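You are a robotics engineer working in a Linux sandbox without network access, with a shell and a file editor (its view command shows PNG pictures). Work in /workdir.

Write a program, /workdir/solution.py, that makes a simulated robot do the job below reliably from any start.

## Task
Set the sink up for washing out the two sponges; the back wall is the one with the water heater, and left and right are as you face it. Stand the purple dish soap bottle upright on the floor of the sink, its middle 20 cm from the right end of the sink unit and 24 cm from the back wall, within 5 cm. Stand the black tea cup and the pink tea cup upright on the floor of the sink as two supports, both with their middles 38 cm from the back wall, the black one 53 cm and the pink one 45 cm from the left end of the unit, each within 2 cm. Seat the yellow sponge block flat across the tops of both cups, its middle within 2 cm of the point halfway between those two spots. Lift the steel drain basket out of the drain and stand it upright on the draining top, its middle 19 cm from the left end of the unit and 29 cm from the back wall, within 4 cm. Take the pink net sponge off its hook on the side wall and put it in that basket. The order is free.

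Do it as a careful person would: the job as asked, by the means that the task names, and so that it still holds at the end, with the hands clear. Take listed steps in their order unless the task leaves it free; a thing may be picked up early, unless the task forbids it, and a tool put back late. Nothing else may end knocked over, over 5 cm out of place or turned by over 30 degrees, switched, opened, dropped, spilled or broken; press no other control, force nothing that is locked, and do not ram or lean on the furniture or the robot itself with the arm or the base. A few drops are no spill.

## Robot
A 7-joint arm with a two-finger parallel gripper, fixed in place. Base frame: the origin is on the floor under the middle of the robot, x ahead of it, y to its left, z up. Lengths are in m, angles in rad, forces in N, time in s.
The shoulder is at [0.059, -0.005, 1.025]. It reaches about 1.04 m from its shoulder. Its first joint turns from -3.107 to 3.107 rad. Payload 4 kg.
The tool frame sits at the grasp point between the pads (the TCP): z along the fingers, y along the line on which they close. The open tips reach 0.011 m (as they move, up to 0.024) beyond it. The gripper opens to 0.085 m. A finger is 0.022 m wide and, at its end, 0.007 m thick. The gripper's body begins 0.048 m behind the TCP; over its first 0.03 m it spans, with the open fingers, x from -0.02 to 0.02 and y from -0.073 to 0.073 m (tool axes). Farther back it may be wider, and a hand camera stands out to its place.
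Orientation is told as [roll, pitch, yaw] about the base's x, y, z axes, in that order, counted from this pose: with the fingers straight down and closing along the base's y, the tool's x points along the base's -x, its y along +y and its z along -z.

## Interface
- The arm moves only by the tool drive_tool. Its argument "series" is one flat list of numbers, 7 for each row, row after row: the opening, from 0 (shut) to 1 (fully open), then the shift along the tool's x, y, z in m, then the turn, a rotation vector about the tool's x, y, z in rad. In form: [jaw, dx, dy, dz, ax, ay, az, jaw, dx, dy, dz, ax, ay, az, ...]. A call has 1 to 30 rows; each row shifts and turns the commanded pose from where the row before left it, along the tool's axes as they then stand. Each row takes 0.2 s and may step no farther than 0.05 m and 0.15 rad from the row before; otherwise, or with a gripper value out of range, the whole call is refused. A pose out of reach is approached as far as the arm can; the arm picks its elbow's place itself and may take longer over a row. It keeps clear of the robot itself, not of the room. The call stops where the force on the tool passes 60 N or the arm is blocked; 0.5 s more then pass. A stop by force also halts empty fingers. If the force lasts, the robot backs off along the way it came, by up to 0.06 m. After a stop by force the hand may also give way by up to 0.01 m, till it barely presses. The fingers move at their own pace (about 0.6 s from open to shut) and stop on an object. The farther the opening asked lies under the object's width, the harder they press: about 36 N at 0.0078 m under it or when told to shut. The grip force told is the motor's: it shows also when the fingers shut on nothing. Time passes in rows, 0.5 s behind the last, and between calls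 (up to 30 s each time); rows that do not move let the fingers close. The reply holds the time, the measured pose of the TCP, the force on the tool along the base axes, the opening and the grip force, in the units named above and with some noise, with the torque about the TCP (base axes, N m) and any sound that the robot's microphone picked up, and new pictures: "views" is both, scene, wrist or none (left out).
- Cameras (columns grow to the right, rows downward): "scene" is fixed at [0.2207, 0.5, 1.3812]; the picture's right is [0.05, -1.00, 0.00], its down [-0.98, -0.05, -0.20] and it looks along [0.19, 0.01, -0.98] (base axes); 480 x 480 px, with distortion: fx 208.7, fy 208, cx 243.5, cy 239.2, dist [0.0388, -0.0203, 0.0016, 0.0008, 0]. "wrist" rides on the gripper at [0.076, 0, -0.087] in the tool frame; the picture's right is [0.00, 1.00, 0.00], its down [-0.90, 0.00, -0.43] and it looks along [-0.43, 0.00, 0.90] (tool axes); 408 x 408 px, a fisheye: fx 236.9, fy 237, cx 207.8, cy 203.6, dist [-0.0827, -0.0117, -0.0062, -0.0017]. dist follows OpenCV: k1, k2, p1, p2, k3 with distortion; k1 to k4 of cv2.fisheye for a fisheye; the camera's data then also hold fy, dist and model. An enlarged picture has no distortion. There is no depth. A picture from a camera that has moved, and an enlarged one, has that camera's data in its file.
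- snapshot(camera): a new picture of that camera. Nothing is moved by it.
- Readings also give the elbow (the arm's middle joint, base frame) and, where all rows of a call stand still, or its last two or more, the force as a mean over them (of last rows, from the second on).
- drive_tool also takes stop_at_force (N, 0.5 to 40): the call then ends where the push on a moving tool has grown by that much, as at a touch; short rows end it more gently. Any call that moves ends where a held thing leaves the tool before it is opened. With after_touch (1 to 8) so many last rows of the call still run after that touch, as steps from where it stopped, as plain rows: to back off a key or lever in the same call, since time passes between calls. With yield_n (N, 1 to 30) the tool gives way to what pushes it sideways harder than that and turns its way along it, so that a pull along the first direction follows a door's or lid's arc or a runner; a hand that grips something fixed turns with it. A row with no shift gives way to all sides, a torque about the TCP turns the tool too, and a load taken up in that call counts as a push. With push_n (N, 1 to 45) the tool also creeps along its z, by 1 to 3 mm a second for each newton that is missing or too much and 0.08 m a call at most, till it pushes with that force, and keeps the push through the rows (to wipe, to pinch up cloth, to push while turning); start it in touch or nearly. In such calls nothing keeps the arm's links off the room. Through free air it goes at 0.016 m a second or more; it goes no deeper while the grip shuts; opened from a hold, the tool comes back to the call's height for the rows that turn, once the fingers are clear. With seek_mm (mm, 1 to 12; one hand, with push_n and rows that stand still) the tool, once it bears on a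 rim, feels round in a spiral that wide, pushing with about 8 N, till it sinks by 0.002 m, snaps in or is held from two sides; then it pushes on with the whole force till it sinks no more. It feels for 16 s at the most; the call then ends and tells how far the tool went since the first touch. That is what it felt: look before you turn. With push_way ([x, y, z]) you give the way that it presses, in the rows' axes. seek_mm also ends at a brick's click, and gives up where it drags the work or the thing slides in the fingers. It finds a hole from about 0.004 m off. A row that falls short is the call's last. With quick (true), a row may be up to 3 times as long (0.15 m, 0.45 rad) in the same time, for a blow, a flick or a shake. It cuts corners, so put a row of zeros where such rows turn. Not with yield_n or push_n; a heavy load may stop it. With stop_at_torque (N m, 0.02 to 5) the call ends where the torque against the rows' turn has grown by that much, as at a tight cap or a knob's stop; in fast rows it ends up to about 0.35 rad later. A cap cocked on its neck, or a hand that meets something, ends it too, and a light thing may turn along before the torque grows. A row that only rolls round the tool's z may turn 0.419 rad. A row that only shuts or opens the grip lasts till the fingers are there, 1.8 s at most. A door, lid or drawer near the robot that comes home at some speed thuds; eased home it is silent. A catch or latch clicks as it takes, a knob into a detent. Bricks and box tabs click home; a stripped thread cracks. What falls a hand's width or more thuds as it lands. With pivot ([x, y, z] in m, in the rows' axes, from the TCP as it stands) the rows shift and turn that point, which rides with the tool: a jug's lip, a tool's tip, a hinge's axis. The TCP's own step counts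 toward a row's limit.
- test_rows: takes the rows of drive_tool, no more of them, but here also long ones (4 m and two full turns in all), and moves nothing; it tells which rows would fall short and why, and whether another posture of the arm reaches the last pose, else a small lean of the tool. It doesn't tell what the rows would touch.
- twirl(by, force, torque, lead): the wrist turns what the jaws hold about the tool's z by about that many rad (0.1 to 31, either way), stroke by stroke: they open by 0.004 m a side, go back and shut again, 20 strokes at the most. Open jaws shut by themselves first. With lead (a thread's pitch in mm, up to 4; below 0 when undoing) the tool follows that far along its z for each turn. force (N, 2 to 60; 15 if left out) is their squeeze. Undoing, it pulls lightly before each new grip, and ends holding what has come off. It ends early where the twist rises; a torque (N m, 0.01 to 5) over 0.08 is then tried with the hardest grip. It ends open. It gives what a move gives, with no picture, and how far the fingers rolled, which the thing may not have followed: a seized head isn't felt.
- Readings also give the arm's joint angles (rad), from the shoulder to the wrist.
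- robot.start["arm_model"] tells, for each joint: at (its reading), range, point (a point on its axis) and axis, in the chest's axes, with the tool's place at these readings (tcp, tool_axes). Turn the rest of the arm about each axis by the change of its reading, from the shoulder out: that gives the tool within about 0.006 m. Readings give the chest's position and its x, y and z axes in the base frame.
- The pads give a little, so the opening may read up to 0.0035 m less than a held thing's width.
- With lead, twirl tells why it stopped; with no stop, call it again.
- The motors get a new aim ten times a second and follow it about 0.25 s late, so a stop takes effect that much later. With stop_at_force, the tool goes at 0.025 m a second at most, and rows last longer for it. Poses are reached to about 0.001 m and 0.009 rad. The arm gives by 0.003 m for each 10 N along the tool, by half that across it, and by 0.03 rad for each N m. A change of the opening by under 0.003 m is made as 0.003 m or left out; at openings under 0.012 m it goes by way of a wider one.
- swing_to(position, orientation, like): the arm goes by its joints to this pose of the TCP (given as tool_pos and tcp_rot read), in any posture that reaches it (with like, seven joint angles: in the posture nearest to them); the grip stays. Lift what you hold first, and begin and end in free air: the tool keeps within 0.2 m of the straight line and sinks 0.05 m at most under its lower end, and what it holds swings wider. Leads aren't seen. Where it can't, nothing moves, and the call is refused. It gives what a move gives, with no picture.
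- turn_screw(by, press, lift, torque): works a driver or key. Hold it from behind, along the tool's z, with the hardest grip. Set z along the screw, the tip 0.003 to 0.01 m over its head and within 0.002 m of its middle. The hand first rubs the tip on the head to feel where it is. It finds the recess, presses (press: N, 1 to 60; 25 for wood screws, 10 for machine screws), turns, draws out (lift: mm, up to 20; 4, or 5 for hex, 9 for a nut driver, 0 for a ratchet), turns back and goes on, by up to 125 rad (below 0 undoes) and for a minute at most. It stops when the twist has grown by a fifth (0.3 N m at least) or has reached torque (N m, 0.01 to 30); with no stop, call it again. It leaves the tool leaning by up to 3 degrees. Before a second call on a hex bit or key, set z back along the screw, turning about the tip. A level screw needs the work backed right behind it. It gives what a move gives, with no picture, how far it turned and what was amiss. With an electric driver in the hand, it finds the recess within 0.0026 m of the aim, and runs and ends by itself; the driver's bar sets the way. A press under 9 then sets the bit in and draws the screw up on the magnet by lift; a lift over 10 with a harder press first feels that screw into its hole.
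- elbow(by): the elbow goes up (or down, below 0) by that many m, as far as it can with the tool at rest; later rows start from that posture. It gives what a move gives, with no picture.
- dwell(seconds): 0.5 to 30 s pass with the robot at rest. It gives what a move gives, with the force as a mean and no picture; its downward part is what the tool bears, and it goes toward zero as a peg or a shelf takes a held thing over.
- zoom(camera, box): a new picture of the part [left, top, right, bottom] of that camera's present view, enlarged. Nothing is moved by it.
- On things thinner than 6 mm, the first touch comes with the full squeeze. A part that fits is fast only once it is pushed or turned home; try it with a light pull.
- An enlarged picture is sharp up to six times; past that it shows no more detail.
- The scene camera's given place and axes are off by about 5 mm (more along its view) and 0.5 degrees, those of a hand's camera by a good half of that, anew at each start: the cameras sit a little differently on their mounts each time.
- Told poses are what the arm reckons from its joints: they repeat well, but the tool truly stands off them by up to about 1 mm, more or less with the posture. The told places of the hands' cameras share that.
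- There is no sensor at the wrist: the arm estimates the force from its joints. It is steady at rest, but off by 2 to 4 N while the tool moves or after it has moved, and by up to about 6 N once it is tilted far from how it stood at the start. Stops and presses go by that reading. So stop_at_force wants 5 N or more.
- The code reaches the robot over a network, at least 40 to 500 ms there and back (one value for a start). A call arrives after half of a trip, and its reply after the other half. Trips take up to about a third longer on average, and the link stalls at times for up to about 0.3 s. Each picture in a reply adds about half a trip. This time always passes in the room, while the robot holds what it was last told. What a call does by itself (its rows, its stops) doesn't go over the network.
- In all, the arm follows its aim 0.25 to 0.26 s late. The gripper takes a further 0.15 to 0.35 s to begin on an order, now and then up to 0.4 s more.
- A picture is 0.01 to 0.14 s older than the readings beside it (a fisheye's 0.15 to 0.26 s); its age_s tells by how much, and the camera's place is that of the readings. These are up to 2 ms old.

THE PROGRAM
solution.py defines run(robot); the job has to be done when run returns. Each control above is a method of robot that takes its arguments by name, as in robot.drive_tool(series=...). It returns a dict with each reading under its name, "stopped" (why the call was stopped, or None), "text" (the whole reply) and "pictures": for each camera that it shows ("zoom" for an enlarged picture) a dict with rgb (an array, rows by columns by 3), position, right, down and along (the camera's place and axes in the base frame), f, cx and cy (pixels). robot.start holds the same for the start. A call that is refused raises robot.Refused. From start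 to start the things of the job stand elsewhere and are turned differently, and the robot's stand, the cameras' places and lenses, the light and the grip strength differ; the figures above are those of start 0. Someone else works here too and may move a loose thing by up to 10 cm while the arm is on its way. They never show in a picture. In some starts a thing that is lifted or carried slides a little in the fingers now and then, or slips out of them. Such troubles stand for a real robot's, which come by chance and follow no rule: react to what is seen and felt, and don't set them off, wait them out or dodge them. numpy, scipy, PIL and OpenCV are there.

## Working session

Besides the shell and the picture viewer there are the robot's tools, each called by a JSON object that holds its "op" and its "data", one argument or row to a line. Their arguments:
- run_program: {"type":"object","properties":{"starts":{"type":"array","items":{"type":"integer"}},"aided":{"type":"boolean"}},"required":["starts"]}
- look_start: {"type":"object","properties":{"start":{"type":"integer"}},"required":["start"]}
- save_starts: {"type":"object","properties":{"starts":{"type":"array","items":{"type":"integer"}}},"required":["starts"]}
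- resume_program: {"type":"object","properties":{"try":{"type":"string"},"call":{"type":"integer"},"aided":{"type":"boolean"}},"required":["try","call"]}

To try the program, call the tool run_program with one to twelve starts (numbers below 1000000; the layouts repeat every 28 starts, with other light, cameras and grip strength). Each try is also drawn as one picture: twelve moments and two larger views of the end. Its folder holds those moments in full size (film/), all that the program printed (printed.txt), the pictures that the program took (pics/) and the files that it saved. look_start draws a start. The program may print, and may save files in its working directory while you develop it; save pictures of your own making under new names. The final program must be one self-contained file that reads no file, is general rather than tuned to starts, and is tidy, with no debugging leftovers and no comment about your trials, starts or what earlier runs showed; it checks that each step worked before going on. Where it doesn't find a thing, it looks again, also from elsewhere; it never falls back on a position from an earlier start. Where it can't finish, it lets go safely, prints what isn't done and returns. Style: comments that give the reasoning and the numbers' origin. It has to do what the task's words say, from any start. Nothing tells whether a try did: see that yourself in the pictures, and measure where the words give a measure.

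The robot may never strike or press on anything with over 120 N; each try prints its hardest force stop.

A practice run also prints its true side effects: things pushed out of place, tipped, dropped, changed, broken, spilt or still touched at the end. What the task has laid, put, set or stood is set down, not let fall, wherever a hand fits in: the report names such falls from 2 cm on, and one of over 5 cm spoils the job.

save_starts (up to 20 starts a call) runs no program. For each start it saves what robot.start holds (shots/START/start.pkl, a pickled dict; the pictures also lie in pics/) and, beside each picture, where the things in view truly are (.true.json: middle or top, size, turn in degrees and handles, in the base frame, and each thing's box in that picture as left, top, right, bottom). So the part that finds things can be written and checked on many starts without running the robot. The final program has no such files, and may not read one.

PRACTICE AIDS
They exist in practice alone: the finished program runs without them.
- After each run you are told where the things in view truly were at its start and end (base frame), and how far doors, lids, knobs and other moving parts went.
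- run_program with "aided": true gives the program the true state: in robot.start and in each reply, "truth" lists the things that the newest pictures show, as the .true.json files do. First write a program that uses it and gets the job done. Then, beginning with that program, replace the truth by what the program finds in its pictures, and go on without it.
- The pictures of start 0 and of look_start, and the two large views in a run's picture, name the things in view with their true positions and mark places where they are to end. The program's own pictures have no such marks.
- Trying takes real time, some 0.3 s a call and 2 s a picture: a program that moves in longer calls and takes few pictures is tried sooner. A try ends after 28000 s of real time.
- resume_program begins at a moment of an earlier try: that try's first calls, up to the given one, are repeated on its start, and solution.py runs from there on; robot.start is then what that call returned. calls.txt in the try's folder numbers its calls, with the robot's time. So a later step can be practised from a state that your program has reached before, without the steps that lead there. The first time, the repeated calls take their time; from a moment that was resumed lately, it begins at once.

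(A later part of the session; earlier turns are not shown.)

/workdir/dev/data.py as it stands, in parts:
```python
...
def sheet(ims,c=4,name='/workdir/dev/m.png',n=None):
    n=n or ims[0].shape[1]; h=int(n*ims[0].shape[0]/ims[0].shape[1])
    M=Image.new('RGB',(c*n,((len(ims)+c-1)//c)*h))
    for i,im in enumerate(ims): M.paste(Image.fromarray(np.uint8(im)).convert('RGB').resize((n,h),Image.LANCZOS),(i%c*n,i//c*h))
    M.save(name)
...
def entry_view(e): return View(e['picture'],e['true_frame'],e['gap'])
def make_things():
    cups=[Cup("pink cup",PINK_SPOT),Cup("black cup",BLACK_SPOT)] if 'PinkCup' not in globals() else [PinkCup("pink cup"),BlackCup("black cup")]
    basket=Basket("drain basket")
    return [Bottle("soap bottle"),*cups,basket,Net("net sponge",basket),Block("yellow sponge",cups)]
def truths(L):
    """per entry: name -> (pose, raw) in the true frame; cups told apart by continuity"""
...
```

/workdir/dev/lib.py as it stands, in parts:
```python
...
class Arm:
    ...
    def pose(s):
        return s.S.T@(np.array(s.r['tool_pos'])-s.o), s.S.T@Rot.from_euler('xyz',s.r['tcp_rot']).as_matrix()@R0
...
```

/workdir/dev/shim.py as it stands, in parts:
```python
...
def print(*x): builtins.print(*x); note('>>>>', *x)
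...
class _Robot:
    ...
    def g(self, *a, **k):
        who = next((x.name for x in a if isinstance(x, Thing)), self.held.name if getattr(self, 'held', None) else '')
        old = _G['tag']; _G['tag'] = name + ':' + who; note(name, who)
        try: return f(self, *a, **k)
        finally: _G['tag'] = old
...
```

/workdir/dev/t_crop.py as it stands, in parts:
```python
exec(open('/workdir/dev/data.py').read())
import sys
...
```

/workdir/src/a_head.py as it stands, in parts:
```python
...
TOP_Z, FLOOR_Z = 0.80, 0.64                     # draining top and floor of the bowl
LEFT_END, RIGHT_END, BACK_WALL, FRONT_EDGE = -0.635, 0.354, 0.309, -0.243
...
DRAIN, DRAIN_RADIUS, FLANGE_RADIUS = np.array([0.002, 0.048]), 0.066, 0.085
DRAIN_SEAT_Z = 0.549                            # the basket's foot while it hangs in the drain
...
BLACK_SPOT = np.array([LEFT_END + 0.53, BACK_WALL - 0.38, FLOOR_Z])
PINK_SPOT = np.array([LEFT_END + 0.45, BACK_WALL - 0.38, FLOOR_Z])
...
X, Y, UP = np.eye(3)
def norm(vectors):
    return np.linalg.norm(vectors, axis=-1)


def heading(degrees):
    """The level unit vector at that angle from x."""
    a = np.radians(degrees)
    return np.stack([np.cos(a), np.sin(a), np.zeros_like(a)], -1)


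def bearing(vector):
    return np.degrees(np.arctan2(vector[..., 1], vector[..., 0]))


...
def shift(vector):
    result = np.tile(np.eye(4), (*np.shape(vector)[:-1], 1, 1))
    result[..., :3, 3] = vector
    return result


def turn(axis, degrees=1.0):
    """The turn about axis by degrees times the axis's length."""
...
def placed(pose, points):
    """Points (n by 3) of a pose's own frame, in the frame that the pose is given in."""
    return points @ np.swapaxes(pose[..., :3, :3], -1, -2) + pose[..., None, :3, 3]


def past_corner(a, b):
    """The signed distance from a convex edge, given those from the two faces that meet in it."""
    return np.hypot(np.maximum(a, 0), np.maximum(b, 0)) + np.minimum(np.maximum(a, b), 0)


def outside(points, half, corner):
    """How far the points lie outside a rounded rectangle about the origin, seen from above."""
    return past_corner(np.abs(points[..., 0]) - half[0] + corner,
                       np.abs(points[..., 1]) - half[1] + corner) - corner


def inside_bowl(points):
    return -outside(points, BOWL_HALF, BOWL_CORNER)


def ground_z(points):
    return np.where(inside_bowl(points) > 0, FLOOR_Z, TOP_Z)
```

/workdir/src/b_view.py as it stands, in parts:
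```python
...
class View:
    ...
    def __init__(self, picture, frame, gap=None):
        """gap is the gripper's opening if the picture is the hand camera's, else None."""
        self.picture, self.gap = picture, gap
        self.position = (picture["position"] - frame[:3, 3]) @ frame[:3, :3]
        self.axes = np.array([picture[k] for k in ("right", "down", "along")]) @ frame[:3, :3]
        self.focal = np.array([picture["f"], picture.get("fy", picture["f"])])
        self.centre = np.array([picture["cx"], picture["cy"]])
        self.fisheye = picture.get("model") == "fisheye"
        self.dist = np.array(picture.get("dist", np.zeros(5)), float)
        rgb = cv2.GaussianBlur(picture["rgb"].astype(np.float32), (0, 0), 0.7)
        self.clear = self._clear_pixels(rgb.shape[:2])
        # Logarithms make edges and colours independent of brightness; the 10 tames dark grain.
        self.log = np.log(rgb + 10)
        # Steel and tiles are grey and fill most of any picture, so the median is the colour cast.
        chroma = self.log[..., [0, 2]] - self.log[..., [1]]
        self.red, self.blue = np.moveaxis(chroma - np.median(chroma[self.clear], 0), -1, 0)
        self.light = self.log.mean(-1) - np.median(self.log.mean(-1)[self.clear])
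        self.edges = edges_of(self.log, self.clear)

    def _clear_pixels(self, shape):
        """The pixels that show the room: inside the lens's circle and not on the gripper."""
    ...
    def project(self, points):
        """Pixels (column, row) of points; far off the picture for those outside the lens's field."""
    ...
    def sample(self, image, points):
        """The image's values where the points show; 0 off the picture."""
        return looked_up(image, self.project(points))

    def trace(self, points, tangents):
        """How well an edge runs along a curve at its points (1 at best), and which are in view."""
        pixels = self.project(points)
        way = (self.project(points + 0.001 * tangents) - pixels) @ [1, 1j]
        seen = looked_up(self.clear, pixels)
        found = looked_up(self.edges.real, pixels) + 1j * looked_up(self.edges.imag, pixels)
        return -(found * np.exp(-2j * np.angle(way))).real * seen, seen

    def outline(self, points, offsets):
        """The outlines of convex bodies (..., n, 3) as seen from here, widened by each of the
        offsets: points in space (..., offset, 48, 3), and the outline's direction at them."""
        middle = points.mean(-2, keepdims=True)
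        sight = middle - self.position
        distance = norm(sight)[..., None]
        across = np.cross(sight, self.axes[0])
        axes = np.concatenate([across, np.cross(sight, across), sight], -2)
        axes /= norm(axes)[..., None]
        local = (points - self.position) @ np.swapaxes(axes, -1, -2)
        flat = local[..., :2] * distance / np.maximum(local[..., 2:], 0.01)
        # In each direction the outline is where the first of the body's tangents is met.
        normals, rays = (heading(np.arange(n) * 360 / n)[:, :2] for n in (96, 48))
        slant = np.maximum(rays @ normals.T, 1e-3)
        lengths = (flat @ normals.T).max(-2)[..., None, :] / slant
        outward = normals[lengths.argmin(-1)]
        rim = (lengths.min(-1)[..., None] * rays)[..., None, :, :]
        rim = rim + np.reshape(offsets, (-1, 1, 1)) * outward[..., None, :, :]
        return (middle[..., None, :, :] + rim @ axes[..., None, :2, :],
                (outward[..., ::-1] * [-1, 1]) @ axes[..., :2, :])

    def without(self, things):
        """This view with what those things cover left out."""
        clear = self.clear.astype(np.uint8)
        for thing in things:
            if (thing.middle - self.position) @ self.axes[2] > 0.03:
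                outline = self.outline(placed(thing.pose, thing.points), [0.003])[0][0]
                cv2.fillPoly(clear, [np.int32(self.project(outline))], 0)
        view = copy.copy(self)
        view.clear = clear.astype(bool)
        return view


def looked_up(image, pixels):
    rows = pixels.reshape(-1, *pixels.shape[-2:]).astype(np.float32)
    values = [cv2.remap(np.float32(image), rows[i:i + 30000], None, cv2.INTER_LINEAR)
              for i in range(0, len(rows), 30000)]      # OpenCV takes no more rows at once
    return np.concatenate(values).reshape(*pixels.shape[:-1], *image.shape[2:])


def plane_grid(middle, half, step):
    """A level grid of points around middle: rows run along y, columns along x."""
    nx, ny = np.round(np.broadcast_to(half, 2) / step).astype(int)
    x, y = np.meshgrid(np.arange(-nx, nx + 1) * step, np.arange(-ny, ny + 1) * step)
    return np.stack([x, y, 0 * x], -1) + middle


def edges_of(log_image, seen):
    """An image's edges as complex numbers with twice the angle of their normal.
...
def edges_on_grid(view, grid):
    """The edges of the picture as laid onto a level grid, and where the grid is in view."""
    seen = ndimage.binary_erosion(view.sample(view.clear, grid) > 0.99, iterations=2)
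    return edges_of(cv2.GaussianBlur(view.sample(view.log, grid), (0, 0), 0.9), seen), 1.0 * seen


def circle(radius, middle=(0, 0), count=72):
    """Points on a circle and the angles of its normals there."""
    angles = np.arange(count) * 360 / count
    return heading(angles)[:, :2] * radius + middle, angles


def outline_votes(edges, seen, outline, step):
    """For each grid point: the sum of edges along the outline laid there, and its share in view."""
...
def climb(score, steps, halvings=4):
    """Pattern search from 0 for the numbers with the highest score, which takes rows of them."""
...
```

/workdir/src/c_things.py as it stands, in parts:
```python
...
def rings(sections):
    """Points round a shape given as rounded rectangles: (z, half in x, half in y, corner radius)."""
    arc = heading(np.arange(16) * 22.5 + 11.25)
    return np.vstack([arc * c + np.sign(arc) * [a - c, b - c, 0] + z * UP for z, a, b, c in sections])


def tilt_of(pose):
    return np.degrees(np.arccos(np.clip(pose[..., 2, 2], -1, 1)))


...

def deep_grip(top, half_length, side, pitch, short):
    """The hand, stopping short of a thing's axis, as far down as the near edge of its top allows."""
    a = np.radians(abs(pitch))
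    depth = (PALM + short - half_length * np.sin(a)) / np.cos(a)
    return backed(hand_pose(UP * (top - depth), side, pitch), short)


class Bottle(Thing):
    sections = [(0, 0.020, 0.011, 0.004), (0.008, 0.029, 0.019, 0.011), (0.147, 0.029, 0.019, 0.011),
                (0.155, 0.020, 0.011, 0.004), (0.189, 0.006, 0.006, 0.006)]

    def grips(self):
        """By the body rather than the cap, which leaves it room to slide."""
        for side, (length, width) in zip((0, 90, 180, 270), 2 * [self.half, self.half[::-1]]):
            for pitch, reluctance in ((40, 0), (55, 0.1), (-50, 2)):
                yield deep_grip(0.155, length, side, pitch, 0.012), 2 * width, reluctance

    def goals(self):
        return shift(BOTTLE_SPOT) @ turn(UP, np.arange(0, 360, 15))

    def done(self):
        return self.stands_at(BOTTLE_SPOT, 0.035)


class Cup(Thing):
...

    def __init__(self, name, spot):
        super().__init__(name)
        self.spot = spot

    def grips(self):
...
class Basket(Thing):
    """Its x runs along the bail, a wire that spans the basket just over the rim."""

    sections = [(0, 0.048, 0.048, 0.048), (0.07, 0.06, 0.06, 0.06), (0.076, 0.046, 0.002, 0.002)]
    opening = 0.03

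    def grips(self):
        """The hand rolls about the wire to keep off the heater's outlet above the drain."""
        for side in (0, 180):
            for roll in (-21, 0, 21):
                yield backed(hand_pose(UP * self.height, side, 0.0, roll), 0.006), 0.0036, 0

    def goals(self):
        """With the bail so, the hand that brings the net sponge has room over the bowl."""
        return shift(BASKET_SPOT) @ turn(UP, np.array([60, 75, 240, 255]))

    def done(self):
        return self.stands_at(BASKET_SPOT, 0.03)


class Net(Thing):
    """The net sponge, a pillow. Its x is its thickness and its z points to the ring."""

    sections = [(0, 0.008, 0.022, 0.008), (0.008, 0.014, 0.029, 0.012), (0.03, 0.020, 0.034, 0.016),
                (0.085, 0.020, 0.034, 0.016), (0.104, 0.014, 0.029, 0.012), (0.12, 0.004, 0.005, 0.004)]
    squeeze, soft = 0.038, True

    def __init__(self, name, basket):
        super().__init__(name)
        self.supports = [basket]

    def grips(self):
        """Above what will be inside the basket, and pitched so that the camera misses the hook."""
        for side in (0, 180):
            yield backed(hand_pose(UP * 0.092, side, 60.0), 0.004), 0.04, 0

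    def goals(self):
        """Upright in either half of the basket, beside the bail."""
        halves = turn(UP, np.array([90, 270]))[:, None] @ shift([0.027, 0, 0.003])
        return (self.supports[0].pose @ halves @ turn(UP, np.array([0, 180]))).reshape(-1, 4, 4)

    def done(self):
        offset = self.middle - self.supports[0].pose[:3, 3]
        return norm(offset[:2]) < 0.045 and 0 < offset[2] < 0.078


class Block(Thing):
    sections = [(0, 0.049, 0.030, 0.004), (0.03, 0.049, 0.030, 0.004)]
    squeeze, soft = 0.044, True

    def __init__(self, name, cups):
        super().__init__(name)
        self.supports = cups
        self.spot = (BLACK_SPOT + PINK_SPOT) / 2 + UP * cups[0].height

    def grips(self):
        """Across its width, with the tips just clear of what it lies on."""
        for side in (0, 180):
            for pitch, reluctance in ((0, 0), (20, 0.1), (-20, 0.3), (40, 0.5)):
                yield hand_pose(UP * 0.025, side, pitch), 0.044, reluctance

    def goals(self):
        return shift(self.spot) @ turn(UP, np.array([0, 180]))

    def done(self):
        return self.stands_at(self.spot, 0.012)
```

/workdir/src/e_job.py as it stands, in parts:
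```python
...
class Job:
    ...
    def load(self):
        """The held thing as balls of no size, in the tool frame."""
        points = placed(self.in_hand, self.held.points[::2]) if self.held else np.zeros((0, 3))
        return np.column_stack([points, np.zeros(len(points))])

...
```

View /workdir/dev/m.png

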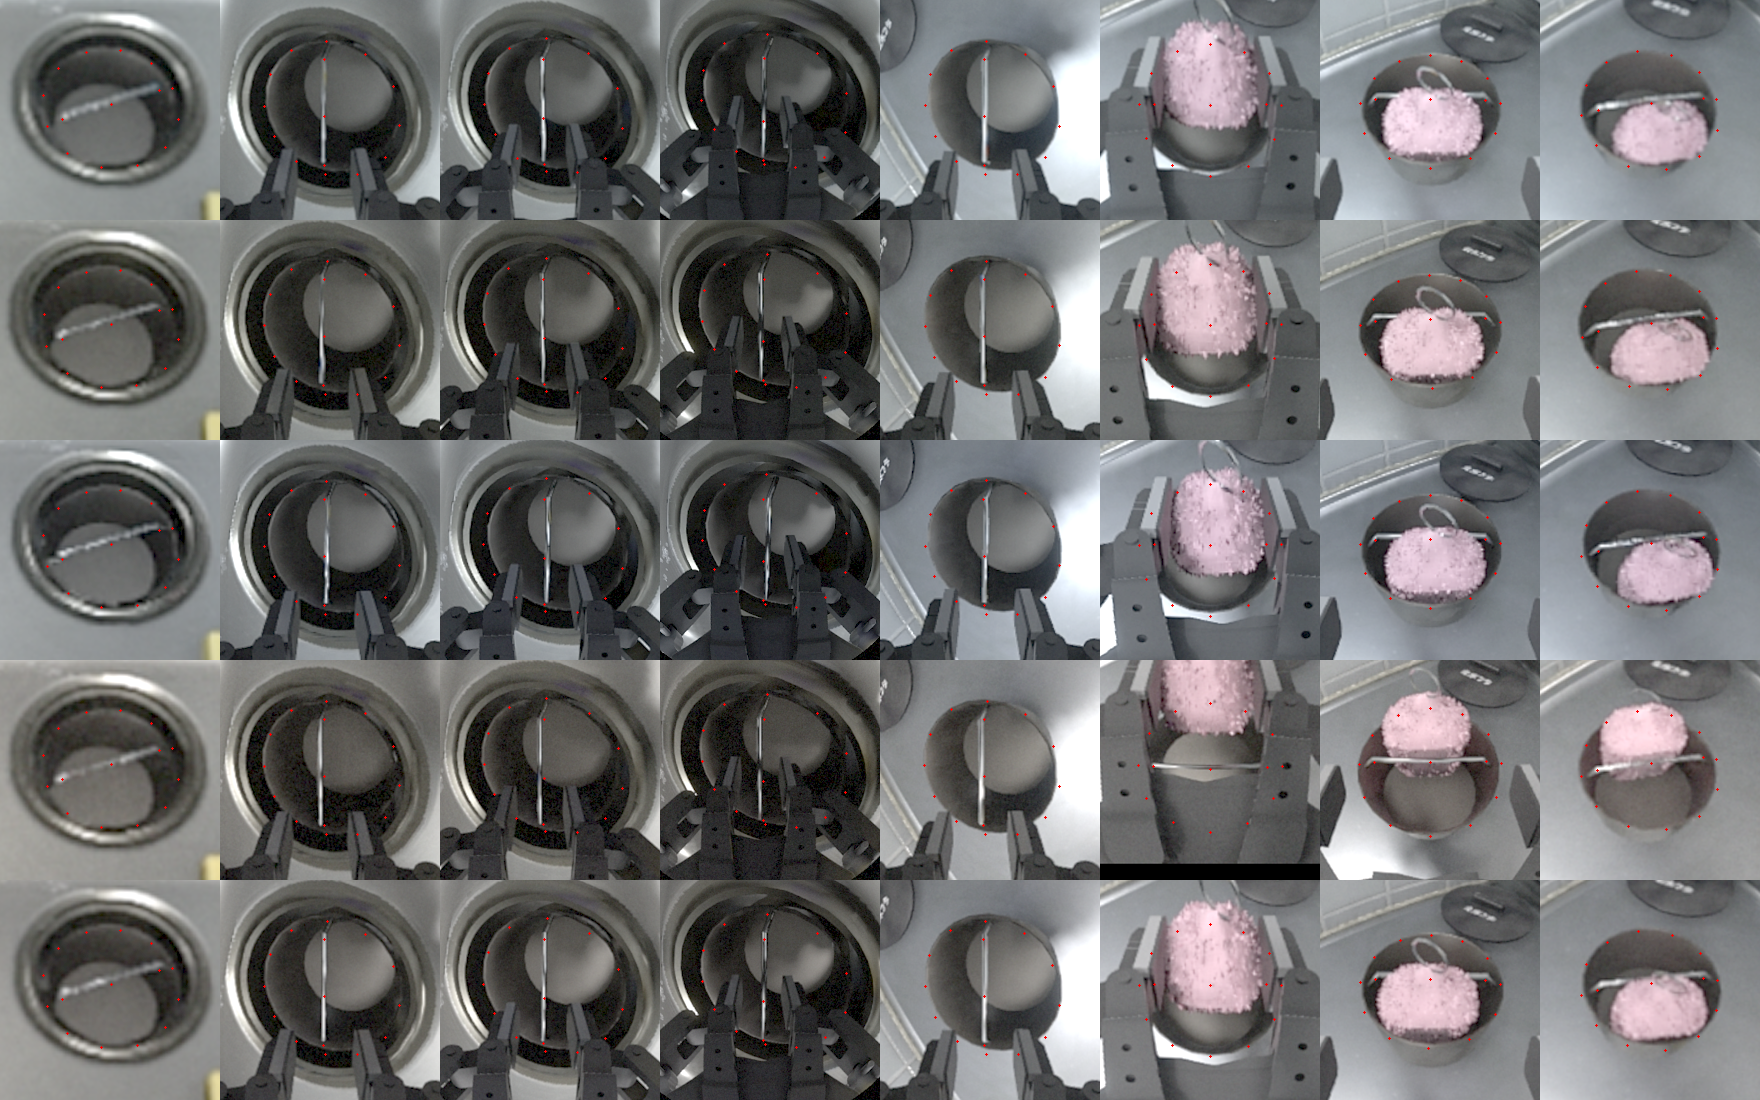

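```bash
cd /workdir && python - <<'E'
p='src/b_view.py'; s=open(p).read()
s=s.replace('''        self.clear = self._clear_pixels(rgb.shape[:2])
''','''        clear = self._clear_pixels(rgb.shape[:2])
        self.clear = np.float32(clear)
''')
s=s.replace('''        self.red, self.blue = np.moveaxis(chroma - np.median(chroma[self.clear], 0), -1, 0)
        self.light = self.log.mean(-1) - np.median(self.log.mean(-1)[self.clear])
        self.edges = edges_of(self.log, self.clear)
''','''        self.red, blue = np.moveaxis(chroma - np.median(chroma[clear], 0), -1, 0)
        self.light, self.edges = self.log.mean(-1), edges_of(self.log, clear)
        # The bottle's blue is 0.6, the block's -0.52 and the net's red 0.3. Their reflections in
        # the steel have less than half of that; the wooden floor is red too, but lacks blue.
        self.colours = {"purple": ramp(blue, 0.18, 0.4), "yellow": ramp(-blue, 0.2, 0.42),
                        "pink": ramp(self.red, 0.1, 0.22) * (np.abs(blue - 0.07) < 0.17)}
''')
a=s.index('    def trace(self'); b=s.index('    def outline(self')
s=s[:a]+'''    def sees(self, points, pixels):
        """1 for points that are in the clear part of the picture and not behind the bowl's rim."""
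        sight = points - self.position
        level = self.position + sight * (TOP_Z - self.position[2]) / np.minimum(sight[..., 2:], -1e-6)
        hidden = (points[..., 2] < min(TOP_Z, self.position[2]) - 0.02) & (inside_bowl(level) < 0)
        return looked_up(self.clear, pixels) * (~hidden | (self.position[2] < TOP_Z))

    def contrast(self, image, here, there):
        """A cue: by how much, up to 1, the image is higher here than there, and which are seen."""
        a, b = self.project(here), self.project(there)
        seen = self.sees(here, a) * looked_up(self.clear, b)
        return np.clip(looked_up(image, a) - looked_up(image, b), -1, 1) * seen, seen

    def trace(self, points, tangents):
        """A cue: how well, up to 1, an edge runs along a curve at its points, and which are seen."""
        pixels = self.project(points)
        way = (self.project(points + 0.001 * tangents) - pixels) @ [1, 1j]
        seen = self.sees(points, pixels)
        found = looked_up(self.edges.real, pixels) + 1j * looked_up(self.edges.imag, pixels)
        return -(found * np.exp(-2j * np.angle(way))).real * seen, seen

'''+s[b:]
s=s.replace('''        clear = self.clear.astype(np.uint8)
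        for thing in things:
            if (thing.middle - self.position) @ self.axes[2] > 0.03:
                outline = self.outline(placed(thing.pose, thing.points), [0.003])[0][0]
                cv2.fillPoly(clear, [np.int32(self.project(outline))], 0)
        view = copy.copy(self)
        view.clear = clear.astype(bool)
        return view
''','''        view = copy.copy(self)
        view.clear = self.clear.copy()
        for thing in things:
            if (thing.middle - self.position) @ self.axes[2] > 0.03:
                outline = self.outline(placed(thing.pose, thing.points), [0.003])[0][0]
                cv2.fillPoly(view.clear, [np.int32(self.project(outline))], 0)
        return view


def ramp(values, low, high):
    return np.clip((values - low) / (high - low), 0, 1)


def agreement(cues):
    """The mean of cues over the points seen; lowered where only a few of the points are seen."""
    value, seen = (sum(cue[i].reshape(len(cue[i]), -1).mean(1) for cue in cues) for i in (0, 1))
    return value / (seen + 0.15 * len(cues))
''')
s=s.replace("cv2.remap(np.float32(image), rows","cv2.remap(np.asarray(image, np.float32), rows")
open(p,'w').write(s)

p='src/c_things.py'; s=open(p).read()
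a=s.index('def tilt_of'); b=s.index('def deep_grip')
s=s[:a]+'''def hoop(poses, radius, z):
    """Points on a circle round each pose's axis, and the circle's direction at them."""
    out = heading(np.arange(0, 360, 10))
    return placed(poses, out * radius + z * UP), np.cross(UP, out) @ np.swapaxes(poses[..., :3, :3], -1, -2)


def tilt_of(pose):
    return np.degrees(np.arccos(np.clip(pose[..., 2, 2], -1, 1)))


def peaks(values, grid, count):
    """The grid's points where the values have their highest local maxima."""
    tops = (values == ndimage.maximum_filter(values, 7)) & (values > 0.1)
    return grid[tops][np.argsort(-values[tops])[:count]]


# The ways in which a fit may shift (m) and turn (degrees) a thing, as its first steps.
ON_GROUND = np.array([[0.004, 0, 0, 0, 0, 0], [0, 0.004, 0, 0, 0, 0], [0, 0, 0, 0, 0, 8]])
ON_WALL = np.array([[0, 0.004, 0, 0, 0, 0], [0, 0, 0.004, 0, 0, 0]])


class Thing:
    """A loose thing. Its own frame has the origin in the middle of its foot and z along its axis."""

    sections = ()
    colour = None
    opening, squeeze = 0.085, 0.0   # the fingers' gap to go round it, and the gap asked for to hold it
    soft = False
    supports = ()                   # the things that it is to end on or in
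    stances = [turn(X, 0)]          # the ways in which it can stand or lie
    yaws = np.arange(0, 180, 30)

    def __init__(self, name):
        self.name, self.pose = name, None
        self.points = rings(self.sections)
        self.height, *self.half, self.corner = np.max(self.sections, 0)

    @property
    def middle(self):
        return self.pose[:3, 3] + self.pose[:3, 2] * self.height / 2

    def distance(self, points):
        local = (points - self.middle) @ self.pose[:3, :3]
        return past_corner(outside(local, self.half, self.corner),
                           np.abs(local[..., 2]) - self.height / 2)

    def stands_at(self, spot, within):
        return norm(self.pose[:3, 3] - spot) < within and tilt_of(self.pose) < 10

    # ---- Finding it ---------------------------------------------------------------------------
    def cues(self, view, poses):
        """Its colour has to be just inside its outline and not just outside."""
        rims, _ = view.outline(placed(poses, self.coloured_part()), [-0.009, -0.002, 0.009, 0.002])
        return [view.contrast(view.colours[self.colour], rims[:, :2], rims[:, 2:])]

    def coloured_part(self):
        return self.points

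    def promise(self, view, grid, stance):
        """How likely each point of a level grid is to be its middle."""
        return cv2.GaussianBlur(view.sample(view.colours[self.colour] * view.clear, grid), (0, 0), 6)

    def grounds(self, points):
        """The levels that it may rest on, each with the points that have that level."""
        return [(z, ground_z(points) == z) for z in (TOP_Z, FLOOR_Z)]

    def guesses(self, view):
        """Groups of poses that are worth a closer look, each with the ways of its fit."""
        grid = plane_grid([(LEFT_END + RIGHT_END) / 2, 0, 0], [0.48, 0.24], 0.003)
        for stance in self.stances:
            rest = stance @ shift(-UP * self.height / 2)
            rise = -placed(rest, self.points)[:, 2].min()
            for level, there in self.grounds(grid):
                middles = grid + UP * (level + rise)
                for middle in peaks(self.promise(view, middles, stance) * there, middles, 4):
                    yield shift(middle) @ turn(UP, self.yaws) @ rest, ON_GROUND

    def fit(self, view, guesses, ways):
        """The pose near the best of the guesses that the picture bears out best, and how well."""
        start = guesses[agreement(self.cues(view, guesses)).argmax()]
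        middle = shift(placed(start, UP[None] * self.height / 2)[0])

        def moved(amounts):
            twists = amounts @ ways
            return shift(twists[..., :3]) @ middle @ turn(twists[..., 3:]) @ inv(middle) @ start

        amounts, value = climb(lambda rows: agreement(self.cues(view, moved(rows))), np.ones(len(ways)), 3)
        return moved(amounts), value


'''+s[b:]
s=s.replace('''    sections = [(0, 0.020, 0.011, 0.004), (0.008, 0.029, 0.019, 0.011), (0.147, 0.029, 0.019, 0.011),
                (0.155, 0.020, 0.011, 0.004), (0.189, 0.006, 0.006, 0.006)]
''','''    sections = [(0, 0.020, 0.011, 0.004), (0.008, 0.029, 0.019, 0.011), (0.147, 0.029, 0.019, 0.011),
                (0.155, 0.020, 0.011, 0.004), (0.189, 0.006, 0.006, 0.006)]
    colour = "purple"

    def coloured_part(self):
        return self.points[self.points[:, 2] < 0.16]    # the cap is white
''')
s=s.replace('''    def __init__(self, name, spot):
        super().__init__(name)
        self.spot = spot
''','''    yaws = np.zeros(1)

    def __init__(self, name, spot, pink):
        super().__init__(name)
        self.spot, self.pink = spot, pink

    def cues(self, view, poses):
        """Both cups are pale grey inside. The one's rim is lighter and redder, the other's darker."""
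        inner, rim, edge, outer = (hoop(poses, r, self.height) for r in (0.0255, 0.0305, 0.0325, 0.036))
        cues = [view.trace(*edge), view.contrast(view.light / (0.15 if self.pink else -0.15), rim[0], inner[0])]
        if self.pink:
            cues.append(view.contrast(view.red / 0.04, rim[0], inner[0]))
        return cues

    def promise(self, view, grid, stance):
        return outline_votes(*edges_on_grid(view, grid + UP * self.height / 2), circle(0.03), 0.003)[0]
''')
s=s.replace('''    opening = 0.03

''','''    opening = 0.03
    yaws = np.arange(0, 180, 6)

    def cues(self, view, poses):
        """The wire is brighter than what is on either side of it."""
        wire = np.outer(np.linspace(-0.042, 0.042, 24), X) + UP * (self.height - 0.001)
        return [view.trace(*hoop(poses, 0.06, 0.07)),
                *(view.contrast(view.light / 0.5, placed(poses, wire), placed(poses, wire + side * Y))
                  for side in (-0.005, 0.005))]

    def promise(self, view, grid, stance):
        return outline_votes(*edges_on_grid(view, grid + UP * 0.032), circle(0.06), 0.003)[0]

    def guesses(self, view):
        yield from super().guesses(view)
        slack = plane_grid([*DRAIN, DRAIN_SEAT_Z], 0.006, 0.003).reshape(-1, 1, 3)
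        yield (shift(slack) @ turn(UP, self.yaws)).reshape(-1, 4, 4), ON_GROUND

''')
s=s.replace('''    squeeze, soft = 0.038, True

    def __init__(self, name, basket):
        super().__init__(name)
        self.supports = [basket]
''','''    colour, squeeze, soft = "pink", 0.038, True

    def __init__(self, name, basket):
        super().__init__(name)
        self.supports = [basket]

    def guesses(self, view):
        yield from super().guesses(view)
        # On its hook it hangs flat before the right wall, its middle 2.8 cm from the unit's end.
        wall = plane_grid(np.zeros(3), 0.3, 0.003)[..., [2, 0, 1]] + [RIGHT_END - 0.028, 0, TOP_Z + 0.4]
        for middle in peaks(self.promise(view, wall, None), wall, 2):
            yield shift([middle - UP * self.height / 2]), ON_WALL
''')
s=s.replace('''    squeeze, soft = 0.044, True

    def __init__(self, name, cups):
        super().__init__(name)
        self.supports = cups
        self.spot = (BLACK_SPOT + PINK_SPOT) / 2 + UP * cups[0].height
''','''    colour, squeeze, soft = "yellow", 0.044, True

    def __init__(self, name, cups):
        super().__init__(name)
        self.supports = cups
        self.spot = (BLACK_SPOT + PINK_SPOT) / 2 + UP * cups[0].height

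    def grounds(self, points):
        return [*super().grounds(points), (self.spot[2], norm((points - self.spot)[..., :2]) < 0.05)]
''')
open(p,'w').write(s)
p='dev/data.py'; s=open(p).read()
s=s.replace('''[Cup("pink cup",PINK_SPOT),Cup("black cup",BLACK_SPOT)] if 'PinkCup' not in globals() else [PinkCup("pink cup"),BlackCup("black cup")]''','[Cup("pink cup",PINK_SPOT,True),Cup("black cup",BLACK_SPOT,False)]')
open(p,'w').write(s)
E
cat > dev/t_find.py <<'E'
exec(open('/workdir/dev/data.py').read())
import sys
from multiprocessing import Pool
cv2.setNumThreads(1)
names=sys.argv[1].split(',')
def one(f):
    L=pickle.load(open(f,'rb')); T=truths(L); TH=make_things(); out=[]
    for i,(e,t) in enumerate(zip(L,T)):
        if e['held']: continue
        v0=entry_view(e)
        for th in TH: th.pose=t[th.name][0] if th.name in t else None
        for th in TH:
            if not any(n in th.name for n in names): continue
            if not('survey' in e['tag'] or th.name in e['tag'] or len(sys.argv)>2): continue
            t0=time.time()
            d=lambda x:norm(x.middle-v0.position)
            v=v0.without([o for o in TH if o is not th and o.pose is not None and th.pose is not None and d(o)<d(th)])
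            R=[th.fit(v,g,w) for g,w in th.guesses(v)]
            out.append(dict(run=f.split('/')[-2],i=i,tag=e['tag'],name=th.name,true=th.pose,res=R,time=time.time()-t0,cam=v.position,
               seen=0 if th.pose is None else np.mean([c[1].mean() for c in th.cues(v,th.pose[None])]),mid=th.height/2))
    return out
fs=sorted(glob.glob('/workdir/runs/013*/log.pkl')+glob.glob('/workdir/runs/011*/log.pkl')+glob.glob('/workdir/runs/010*/log.pkl'))
with Pool(2) as p: O=sum(p.map(one,fs),[])
pickle.dump(O,open('/tmp/find.pkl','wb'))
from collections import defaultdict
D=defaultdict(list); F=defaultdict(list)
for o in O:
    good=[(P,s) for P,s in o['res'] if o['true'] is not None and norm((P-o['true'])[:3,3])<.025]
    bad=[(s,o['run'],o['i'],P[:3,3].round(2)) for P,s in o['res'] if o['true'] is None or norm((P-o['true'])[:3,3])>=.025]
    gs=max([s for P,s in good],default=0)
    if bad and max(b[0] for b in bad)>gs: F[o['name']].append(max(bad,key=lambda b:b[0]))
    if o['seen']>.45:
        P,s=max(good,key=lambda g:g[1]) if good else (o['true'],0)
        d=norm(o['true'][:3,3]-o['cam']); yaw=(bearing(P[:3,0])-bearing(o['true'][:3,0])+90)%180-90
        key=(o['name'],o['tag'].split(':')[0]+(str(o['i'] if o['i']<3 else 'E') if 'survey' in o['tag'] else '%.0f'%(d*20)))
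        D[key].append((s,*(1000*(P-o['true'])[:3,3]),yaw,max([b[0] for b in bad],default=0),o['time']))
        if s<.35: print('LOW',o['run'],o['i'],o['name'],round(s,2),'seen',o['seen'].round(2))
for k in sorted(D):
    a=np.array(D[k]); print('%-14s %-10s n=%2d score %.2f/%.2f'%(*k,len(a),a[:,0].min(),np.median(a[:,0])),'bias',a[:,1:5].mean(0).round(1),'max',np.abs(a[:,1:5]).max(0).round(1),'rival %.2f margin %.2f t %.2f'%(a[:,5].max(),(a[:,0]-a[:,5]).min(),a[:,6].mean()))
for n in F: print(n,'false:',[(round(float(b[0]),2),b[1][-2:],b[2],b[3].tolist()) for b in sorted(F[n],key=lambda b:-b[0])[:6]])
E
time python dev/t_find.py bottle,cup,basket,sponge
```

```text
LOW 010_start6 5 soap bottle 0.24 seen 1.0
LOW 010_start9 5 soap bottle 0 seen 1.0
LOW 010_start9 34 net sponge 0 seen 0.88
LOW 011_start10 4 soap bottle 0.22 seen 1.0
LOW 011_start10 5 soap bottle 0 seen 0.77
LOW 011_start11 4 soap bottle 0.21 seen 1.0
LOW 011_start11 5 soap bottle 0 seen 0.78
LOW 011_start12 5 soap bottle 0 seen 0.8
LOW 011_start13 5 soap bottle 0 seen 1.0
LOW 011_start14 5 soap bottle 0 seen 0.8
LOW 011_start15 4 soap bottle 0.22 seen 1.0
LOW 011_start15 5 soap bottle 0 seen 1.0
LOW 011_start16 4 soap bottle 0.21 seen 1.0
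LOW 011_start16 5 soap bottle 0 seen 0.76
LOW 011_start16 12 pink cup 0 seen 0.7
LOW 011_start17 5 soap bottle 0.15 seen 0.79
LOW 011_start18 5 soap bottle 0 seen 0.8
LOW 011_start19 1 soap bottle 0 seen 0.49
LOW 011_start19 5 soap bottle 0 seen 0.76
LOW 013_start20 5 soap bottle 0.18 seen 1.0
LOW 013_start20 46 net sponge 0.34 seen 0.99
LOW 013_start21 5 soap bottle 0 seen 0.78
LOW 013_start21 46 net sponge 0 seen 0.99
LOW 013_start22 1 soap bottle 0 seen 0.57
LOW 013_start22 5 soap bottle 0.19 seen 1.0
LOW 013_start22 21 black cup 0.16 seen 0.62
LOW 013_start22 39 net sponge 0 seen 1.0
LOW 013_start22 48 net sponge 0 seen 1.0
LOW 013_start23 1 soap bottle 0 seen 0.56
LOW 013_start23 5 soap bottle 0 seen 0.77
LOW 013_start24 1 soap bottle 0 seen 0.63
LOW 013_start24 5 soap bottle 0 seen 1.0
LOW 013_start24 46 drain basket 0.22 seen 1.0
LOW 013_start25 5 soap bottle 0 seen 1.0
LOW 013_start25 46 net sponge 0 seen 0.97
black cup      close_in3  n=14 score 0.16/0.73 bias [-0.5  2.1  0.   1.1] max [ 2.8 14.9  0.  33. ] rival 0.64 margin -0.48 t 0.07
black cup      close_in4  n=22 score 0.43/0.77 bias [-1.4  1.1  0.   0.1] max [ 5.8  4.8  0.  25. ] rival 0.60 margin 0.04 t 0.07
black cup      close_in5  n=22 score 0.53/0.79 bias [-1.8  1.2  0.   0.2] max [ 7.3  4.8  0.  25. ] rival 0.56 margin 0.18 t 0.09
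black cup      move5      n=17 score 0.61/0.78 bias [-0.9  1.1  0.  -1.5] max [ 4.6  4.9  0.  28. ] rival 0.55 margin 0.06 t 0.07
black cup      move6      n= 1 score 0.81/0.81 bias [-1.1  3.4  0.  -1. ] max [1.1 3.4 0.  1. ] rival 0.51 margin 0.30 t 0.08
black cup      survey0    n=18 score 0.61/0.70 bias [-2.   0.2  0.  -2.4] max [ 6.8  5.4  0.  22. ] rival 0.62 margin 0.07 t 0.11
drain basket   close_in4  n=22 score 0.47/0.64 bias [ 1.4 -0.   0.  -0.6] max [5.9 4.1 0.  2. ] rival 0.39 margin 0.36 t 0.06
drain basket   close_in5  n=32 score 0.39/0.73 bias [1.2 0.4 0.  0.1] max [6.4 4.1 0.  4. ] rival 0.48 margin 0.08 t 0.09
drain basket   move5      n= 7 score 0.74/0.83 bias [ 2.3  1.5  0.  -0.4] max [4.6 4.9 0.  3. ] rival 0.54 margin 0.29 t 0.13
drain basket   survey1    n=18 score 0.43/0.61 bias [-0.1  3.5  0.  -0.2] max [5.1 6.7 0.  2. ] rival 0.75 margin -0.16 t 0.13
drain basket   surveyE    n= 5 score 0.22/0.61 bias [ 0.3 -2.   0.  -4.6] max [10.3 12.8  0.  41. ] rival 0.43 margin -0.07 t 0.13
net sponge     close_in4  n= 7 score 0.00/0.54 bias [-0.1 -1.9  6.5 -4.3] max [ 0.7  7.5 12.5  5. ] rival 0.30 margin -0.30 t 0.02
net sponge     close_in5  n=10 score 0.57/0.63 bias [-0.1 -0.6  4.3 -5. ] max [0.7 4.  8.5 5. ] rival 0.00 margin 0.57 t 0.02
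net sponge     close_in6  n= 4 score 0.65/0.65 bias [ 0.   1.1  2.6 -5. ] max [0.7 2.2 5.5 5. ] rival 0.00 margin 0.65 t 0.02
net sponge     move6      n= 7 score 0.00/0.42 bias [-9.4  7.9 -3.9 -1.4] max [14.4 16.7  7.  16. ] rival 0.38 margin -0.38 t 0.02
net sponge     survey2    n=18 score 0.64/0.69 bias [ 0.2 -0.8  0.4 -5. ] max [0.7 4.5 9.5 5. ] rival 0.00 margin 0.64 t 0.02
net sponge     surveyE    n= 9 score 0.00/0.51 bias [-5.2  5.  -2.7 -2.7] max [10.9 12.2  7.  10. ] rival 0.36 margin -0.36 t 0.03
pink cup       close_in3  n=17 score 0.00/0.66 bias [-0.7  0.9  0.   4.2] max [ 3.1  5.3  0.  20. ] rival 0.44 margin -0.36 t 0.12
pink cup       close_in4  n=19 score 0.56/0.70 bias [-1.   0.6  0.  -5.3] max [ 3.6  4.3  0.  30. ] rival 0.41 margin 0.30 t 0.12
pink cup       close_in5  n=19 score 0.71/0.78 bias [-1.5  0.7  0.   1.7] max [ 4.1  4.5  0.  17. ] rival 0.42 margin 0.34 t 0.12
pink cup       move5      n=18 score 0.68/0.76 bias [-1.7  0.8  0.  -1. ] max [ 4.2  4.4  0.  28. ] rival 0.37 margin 0.32 t 0.08
pink cup       survey0    n=18 score 0.77/0.81 bias [-2.   1.7  0.   1.4] max [ 4.9  4.5  0.  17. ] rival 0.37 margin 0.44 t 0.12
pink cup       survey1    n=18 score 0.46/0.64 bias [-0.2  1.7  0.  -3.4] max [ 9.5  6.2  0.  21. ] rival 0.40 margin 0.14 t 0.13
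soap bottle    close_in5  n=18 score 0.00/0.00 bias [ 2.3 -0.3  0.   0.7] max [24.6 15.4  0.  34. ] rival 0.30 margin -0.30 t 0.03
soap bottle    close_in6  n=29 score 0.21/0.58 bias [-1.1  4.3  0.  -0.8] max [22.  24.5  0.  70. ] rival 0.21 margin -0.01 t 0.03
soap bottle    close_in7  n= 7 score 0.59/0.63 bias [-2.5  2.1  0.  -0.1] max [3.7 5.1 0.  2. ] rival 0.00 margin 0.59 t 0.02
soap bottle    move6      n=10 score 0.45/0.57 bias [-0.3  2.4  0.   1.8] max [ 2.9  5.5  0.  34. ] rival 0.00 margin 0.45 t 0.02
soap bottle    move7      n= 8 score 0.51/0.59 bias [-0.1  3.   0.  -2.6] max [ 3.1  5.7  0.  15. ] rival 0.00 margin 0.51 t 0.02
soap bottle    survey0    n=18 score 0.48/0.62 bias [-5.7  3.1  0.  11.7] max [20.7  8.9  0.  64. ] rival 0.52 margin 0.10 t 0.02
soap bottle    survey1    n= 6 score 0.00/0.00 bias [ 3.9 -2.8  0.   4.7] max [19.  10.3  0.  26. ] rival 0.62 margin -0.62 t 0.03
soap bottle    surveyE    n= 5 score 0.55/0.62 bias [ 0.3  5.3  0.  10.4] max [ 7.9 11.2  0.  79. ] rival 0.00 margin 0.55 t 0.02
yellow sponge  close_in3  n= 9 score 0.54/0.73 bias [-2.4  0.9  0.   0.1] max [5.7 4.4 0.  2. ] rival 0.40 margin 0.46 t 0.03
yellow sponge  close_in4  n=12 score 0.73/0.85 bias [-2.2  0.9  0.  -0.1] max [5.7 3.9 0.  2. ] rival 0.36 margin 0.42 t 0.03
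yellow sponge  move4      n= 7 score 0.73/0.81 bias [-2.1  1.2  0.  -0.5] max [5.8 4.7 0.  1.6] rival 0.26 margin 0.48 t 0.03
yellow sponge  survey1    n=18 score 0.66/0.71 bias [-0.8  2.7  0.  -0.5] max [6.2 5.4 0.  4. ] rival 0.40 margin 0.30 t 0.04
yellow sponge  surveyE    n= 5 score 0.68/0.71 bias [ 2.6  3.6  0.  -0.1] max [3.7 6.6 0.  0.8] rival 0.38 margin 0.30 t 0.03
drain basket false: [(0.75, '22', 1, [-0.01, 0.01, 0.64]), (0.74, '20', 1, [-0.01, 0.01, 0.64]), (0.73, '25', 1, [-0.01, 0.01, 0.64]), (0.71, '13', 1, [-0.01, 0.01, 0.64]), (0.71, '10', 1, [-0.01, 0.01, 0.64]), (0.7, '23', 1, [-0.0, 0.01, 0.64])]
soap bottle false: [(0.71, '17', 1, [-0.46, -0.05, 0.8]), (0.62, '24', 1, [-0.44, -0.04, 0.8]), (0.62, '13', 1, [-0.43, -0.06, 0.8]), (0.61, '19', 1, [-0.44, -0.03, 0.8]), (0.59, '23', 1, [-0.44, 0.01, 0.8]), (0.59, '15', 1, [-0.45, -0.04, 0.8])]
black cup false: [(0.69, 't9', 1, [0.19, 0.11, 0.64]), (0.69, '24', 1, [0.19, 0.11, 0.64]), (0.68, '21', 1, [0.19, 0.11, 0.64]), (0.68, '17', 1, [0.19, 0.11, 0.64]), (0.67, '25', 1, [0.2, 0.11, 0.64]), (0.67, '10', 1, [0.2, 0.11, 0.64])]
net sponge false: [(0.38, '22', 39, [-0.43, 0.02, 0.8]), (0.36, '25', 46, [-0.49, 0.05, 0.8]), (0.35, '19', 1, [-0.36, -0.1, 0.8]), (0.35, '20', 1, [-0.39, -0.1, 0.8]), (0.33, '18', 1, [-0.33, -0.1, 0.8]), (0.32, '14', 1, [-0.36, -0.1, 0.8])]
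pink cup false: [(0.42, '14', 2, [0.3, 0.18, 0.8]), (0.42, '25', 2, [0.29, 0.18, 0.8]), (0.41, '10', 2, [0.28, 0.18, 0.8]), (0.4, '20', 46, [0.12, 0.2, 0.8]), (0.39, '21', 46, [0.13, 0.2, 0.8]), (0.37, '22', 49, [0.3, 0.18, 0.8])]
yellow sponge false: [(0.61, '25', 45, [-0.14, -0.05, 0.64]), (0.6, '21', 45, [-0.17, -0.05, 0.72]), (0.34, '25', 2, [0.15, -0.08, 0.64]), (0.34, '13', 2, [0.15, -0.08, 0.64]), (0.34, 't6', 2, [0.15, -0.08, 0.64]), (0.34, '19', 2, [0.15, -0.07, 0.64])]
real	0m31.724s
user	1m0.653s
sys	0m0.538s
```

```bash
cd /workdir && cat > dev/show.py <<'E'
exec(open('/workdir/dev/data.py').read())
import sys
O=pickle.load(open('/tmp/find.pkl','rb')); TH={t.name:t for t in make_things()}
def draw(im,v,th,P,col,k):
    if isinstance(th,(Cup,Basket)):
        cs=[hoop(P[None],.0325,.078)[0][0]] if isinstance(th,Cup) else [hoop(P[None],.06,.07)[0][0],placed(P,np.array([[-.046,0,.075],[.046,0,.075]]))]
    else: cs=[v.outline(placed(P,th.coloured_part()),[0])[0][0]]
    for c in cs: cv2.polylines(im,[np.int32(v.project(c)*k+k/2-.5)],True,col,1,cv2.LINE_AA)
ims=[]
for a in sys.argv[1:]:
    run,i,n=a.split(':'); o=[o for o in O if o['run'].endswith('start'+run) and o['i']==int(i) and n in o['name']][-1]
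    e=pickle.load(open(f"/workdir/runs/{o['run']}/log.pkl",'rb'))[o['i']]; v=entry_view(e); th=TH[o['name']]
    im=cv2.resize(np.uint8((e['picture']['rgb']/255.)**.7*255),None,fx=3,fy=3,interpolation=cv2.INTER_CUBIC)
    P,s=max(o['res'],key=lambda r:r[1]) if o['res'] else (o['true'],0)
    if o['true'] is not None: draw(im,v,th,o['true'],(0,255,0),3)
    draw(im,v,th,P,(255,0,0),3)
    th.pose=P; c=np.clip(v.project(th.middle[None])[0]*3,300,924).astype(int); im=im[c[1]-300:c[1]+300,c[0]-300:c[0]+300].copy()
    cv2.putText(im,'%s %.2f'%(a,s),(5,25),0,.8,(255,255,0),2); ims.append(im)
sheet(ims,4,n=440)
E
python dev/show.py 20:5:bottle 21:5:bottle 10:4:bottle 20:0:bottle 24:1:black 22:21:black 16:12:pink 9:34:net 22:39:net 22:48:net 24:46:basket 25:45:yellow
```

```text
(no output)
```

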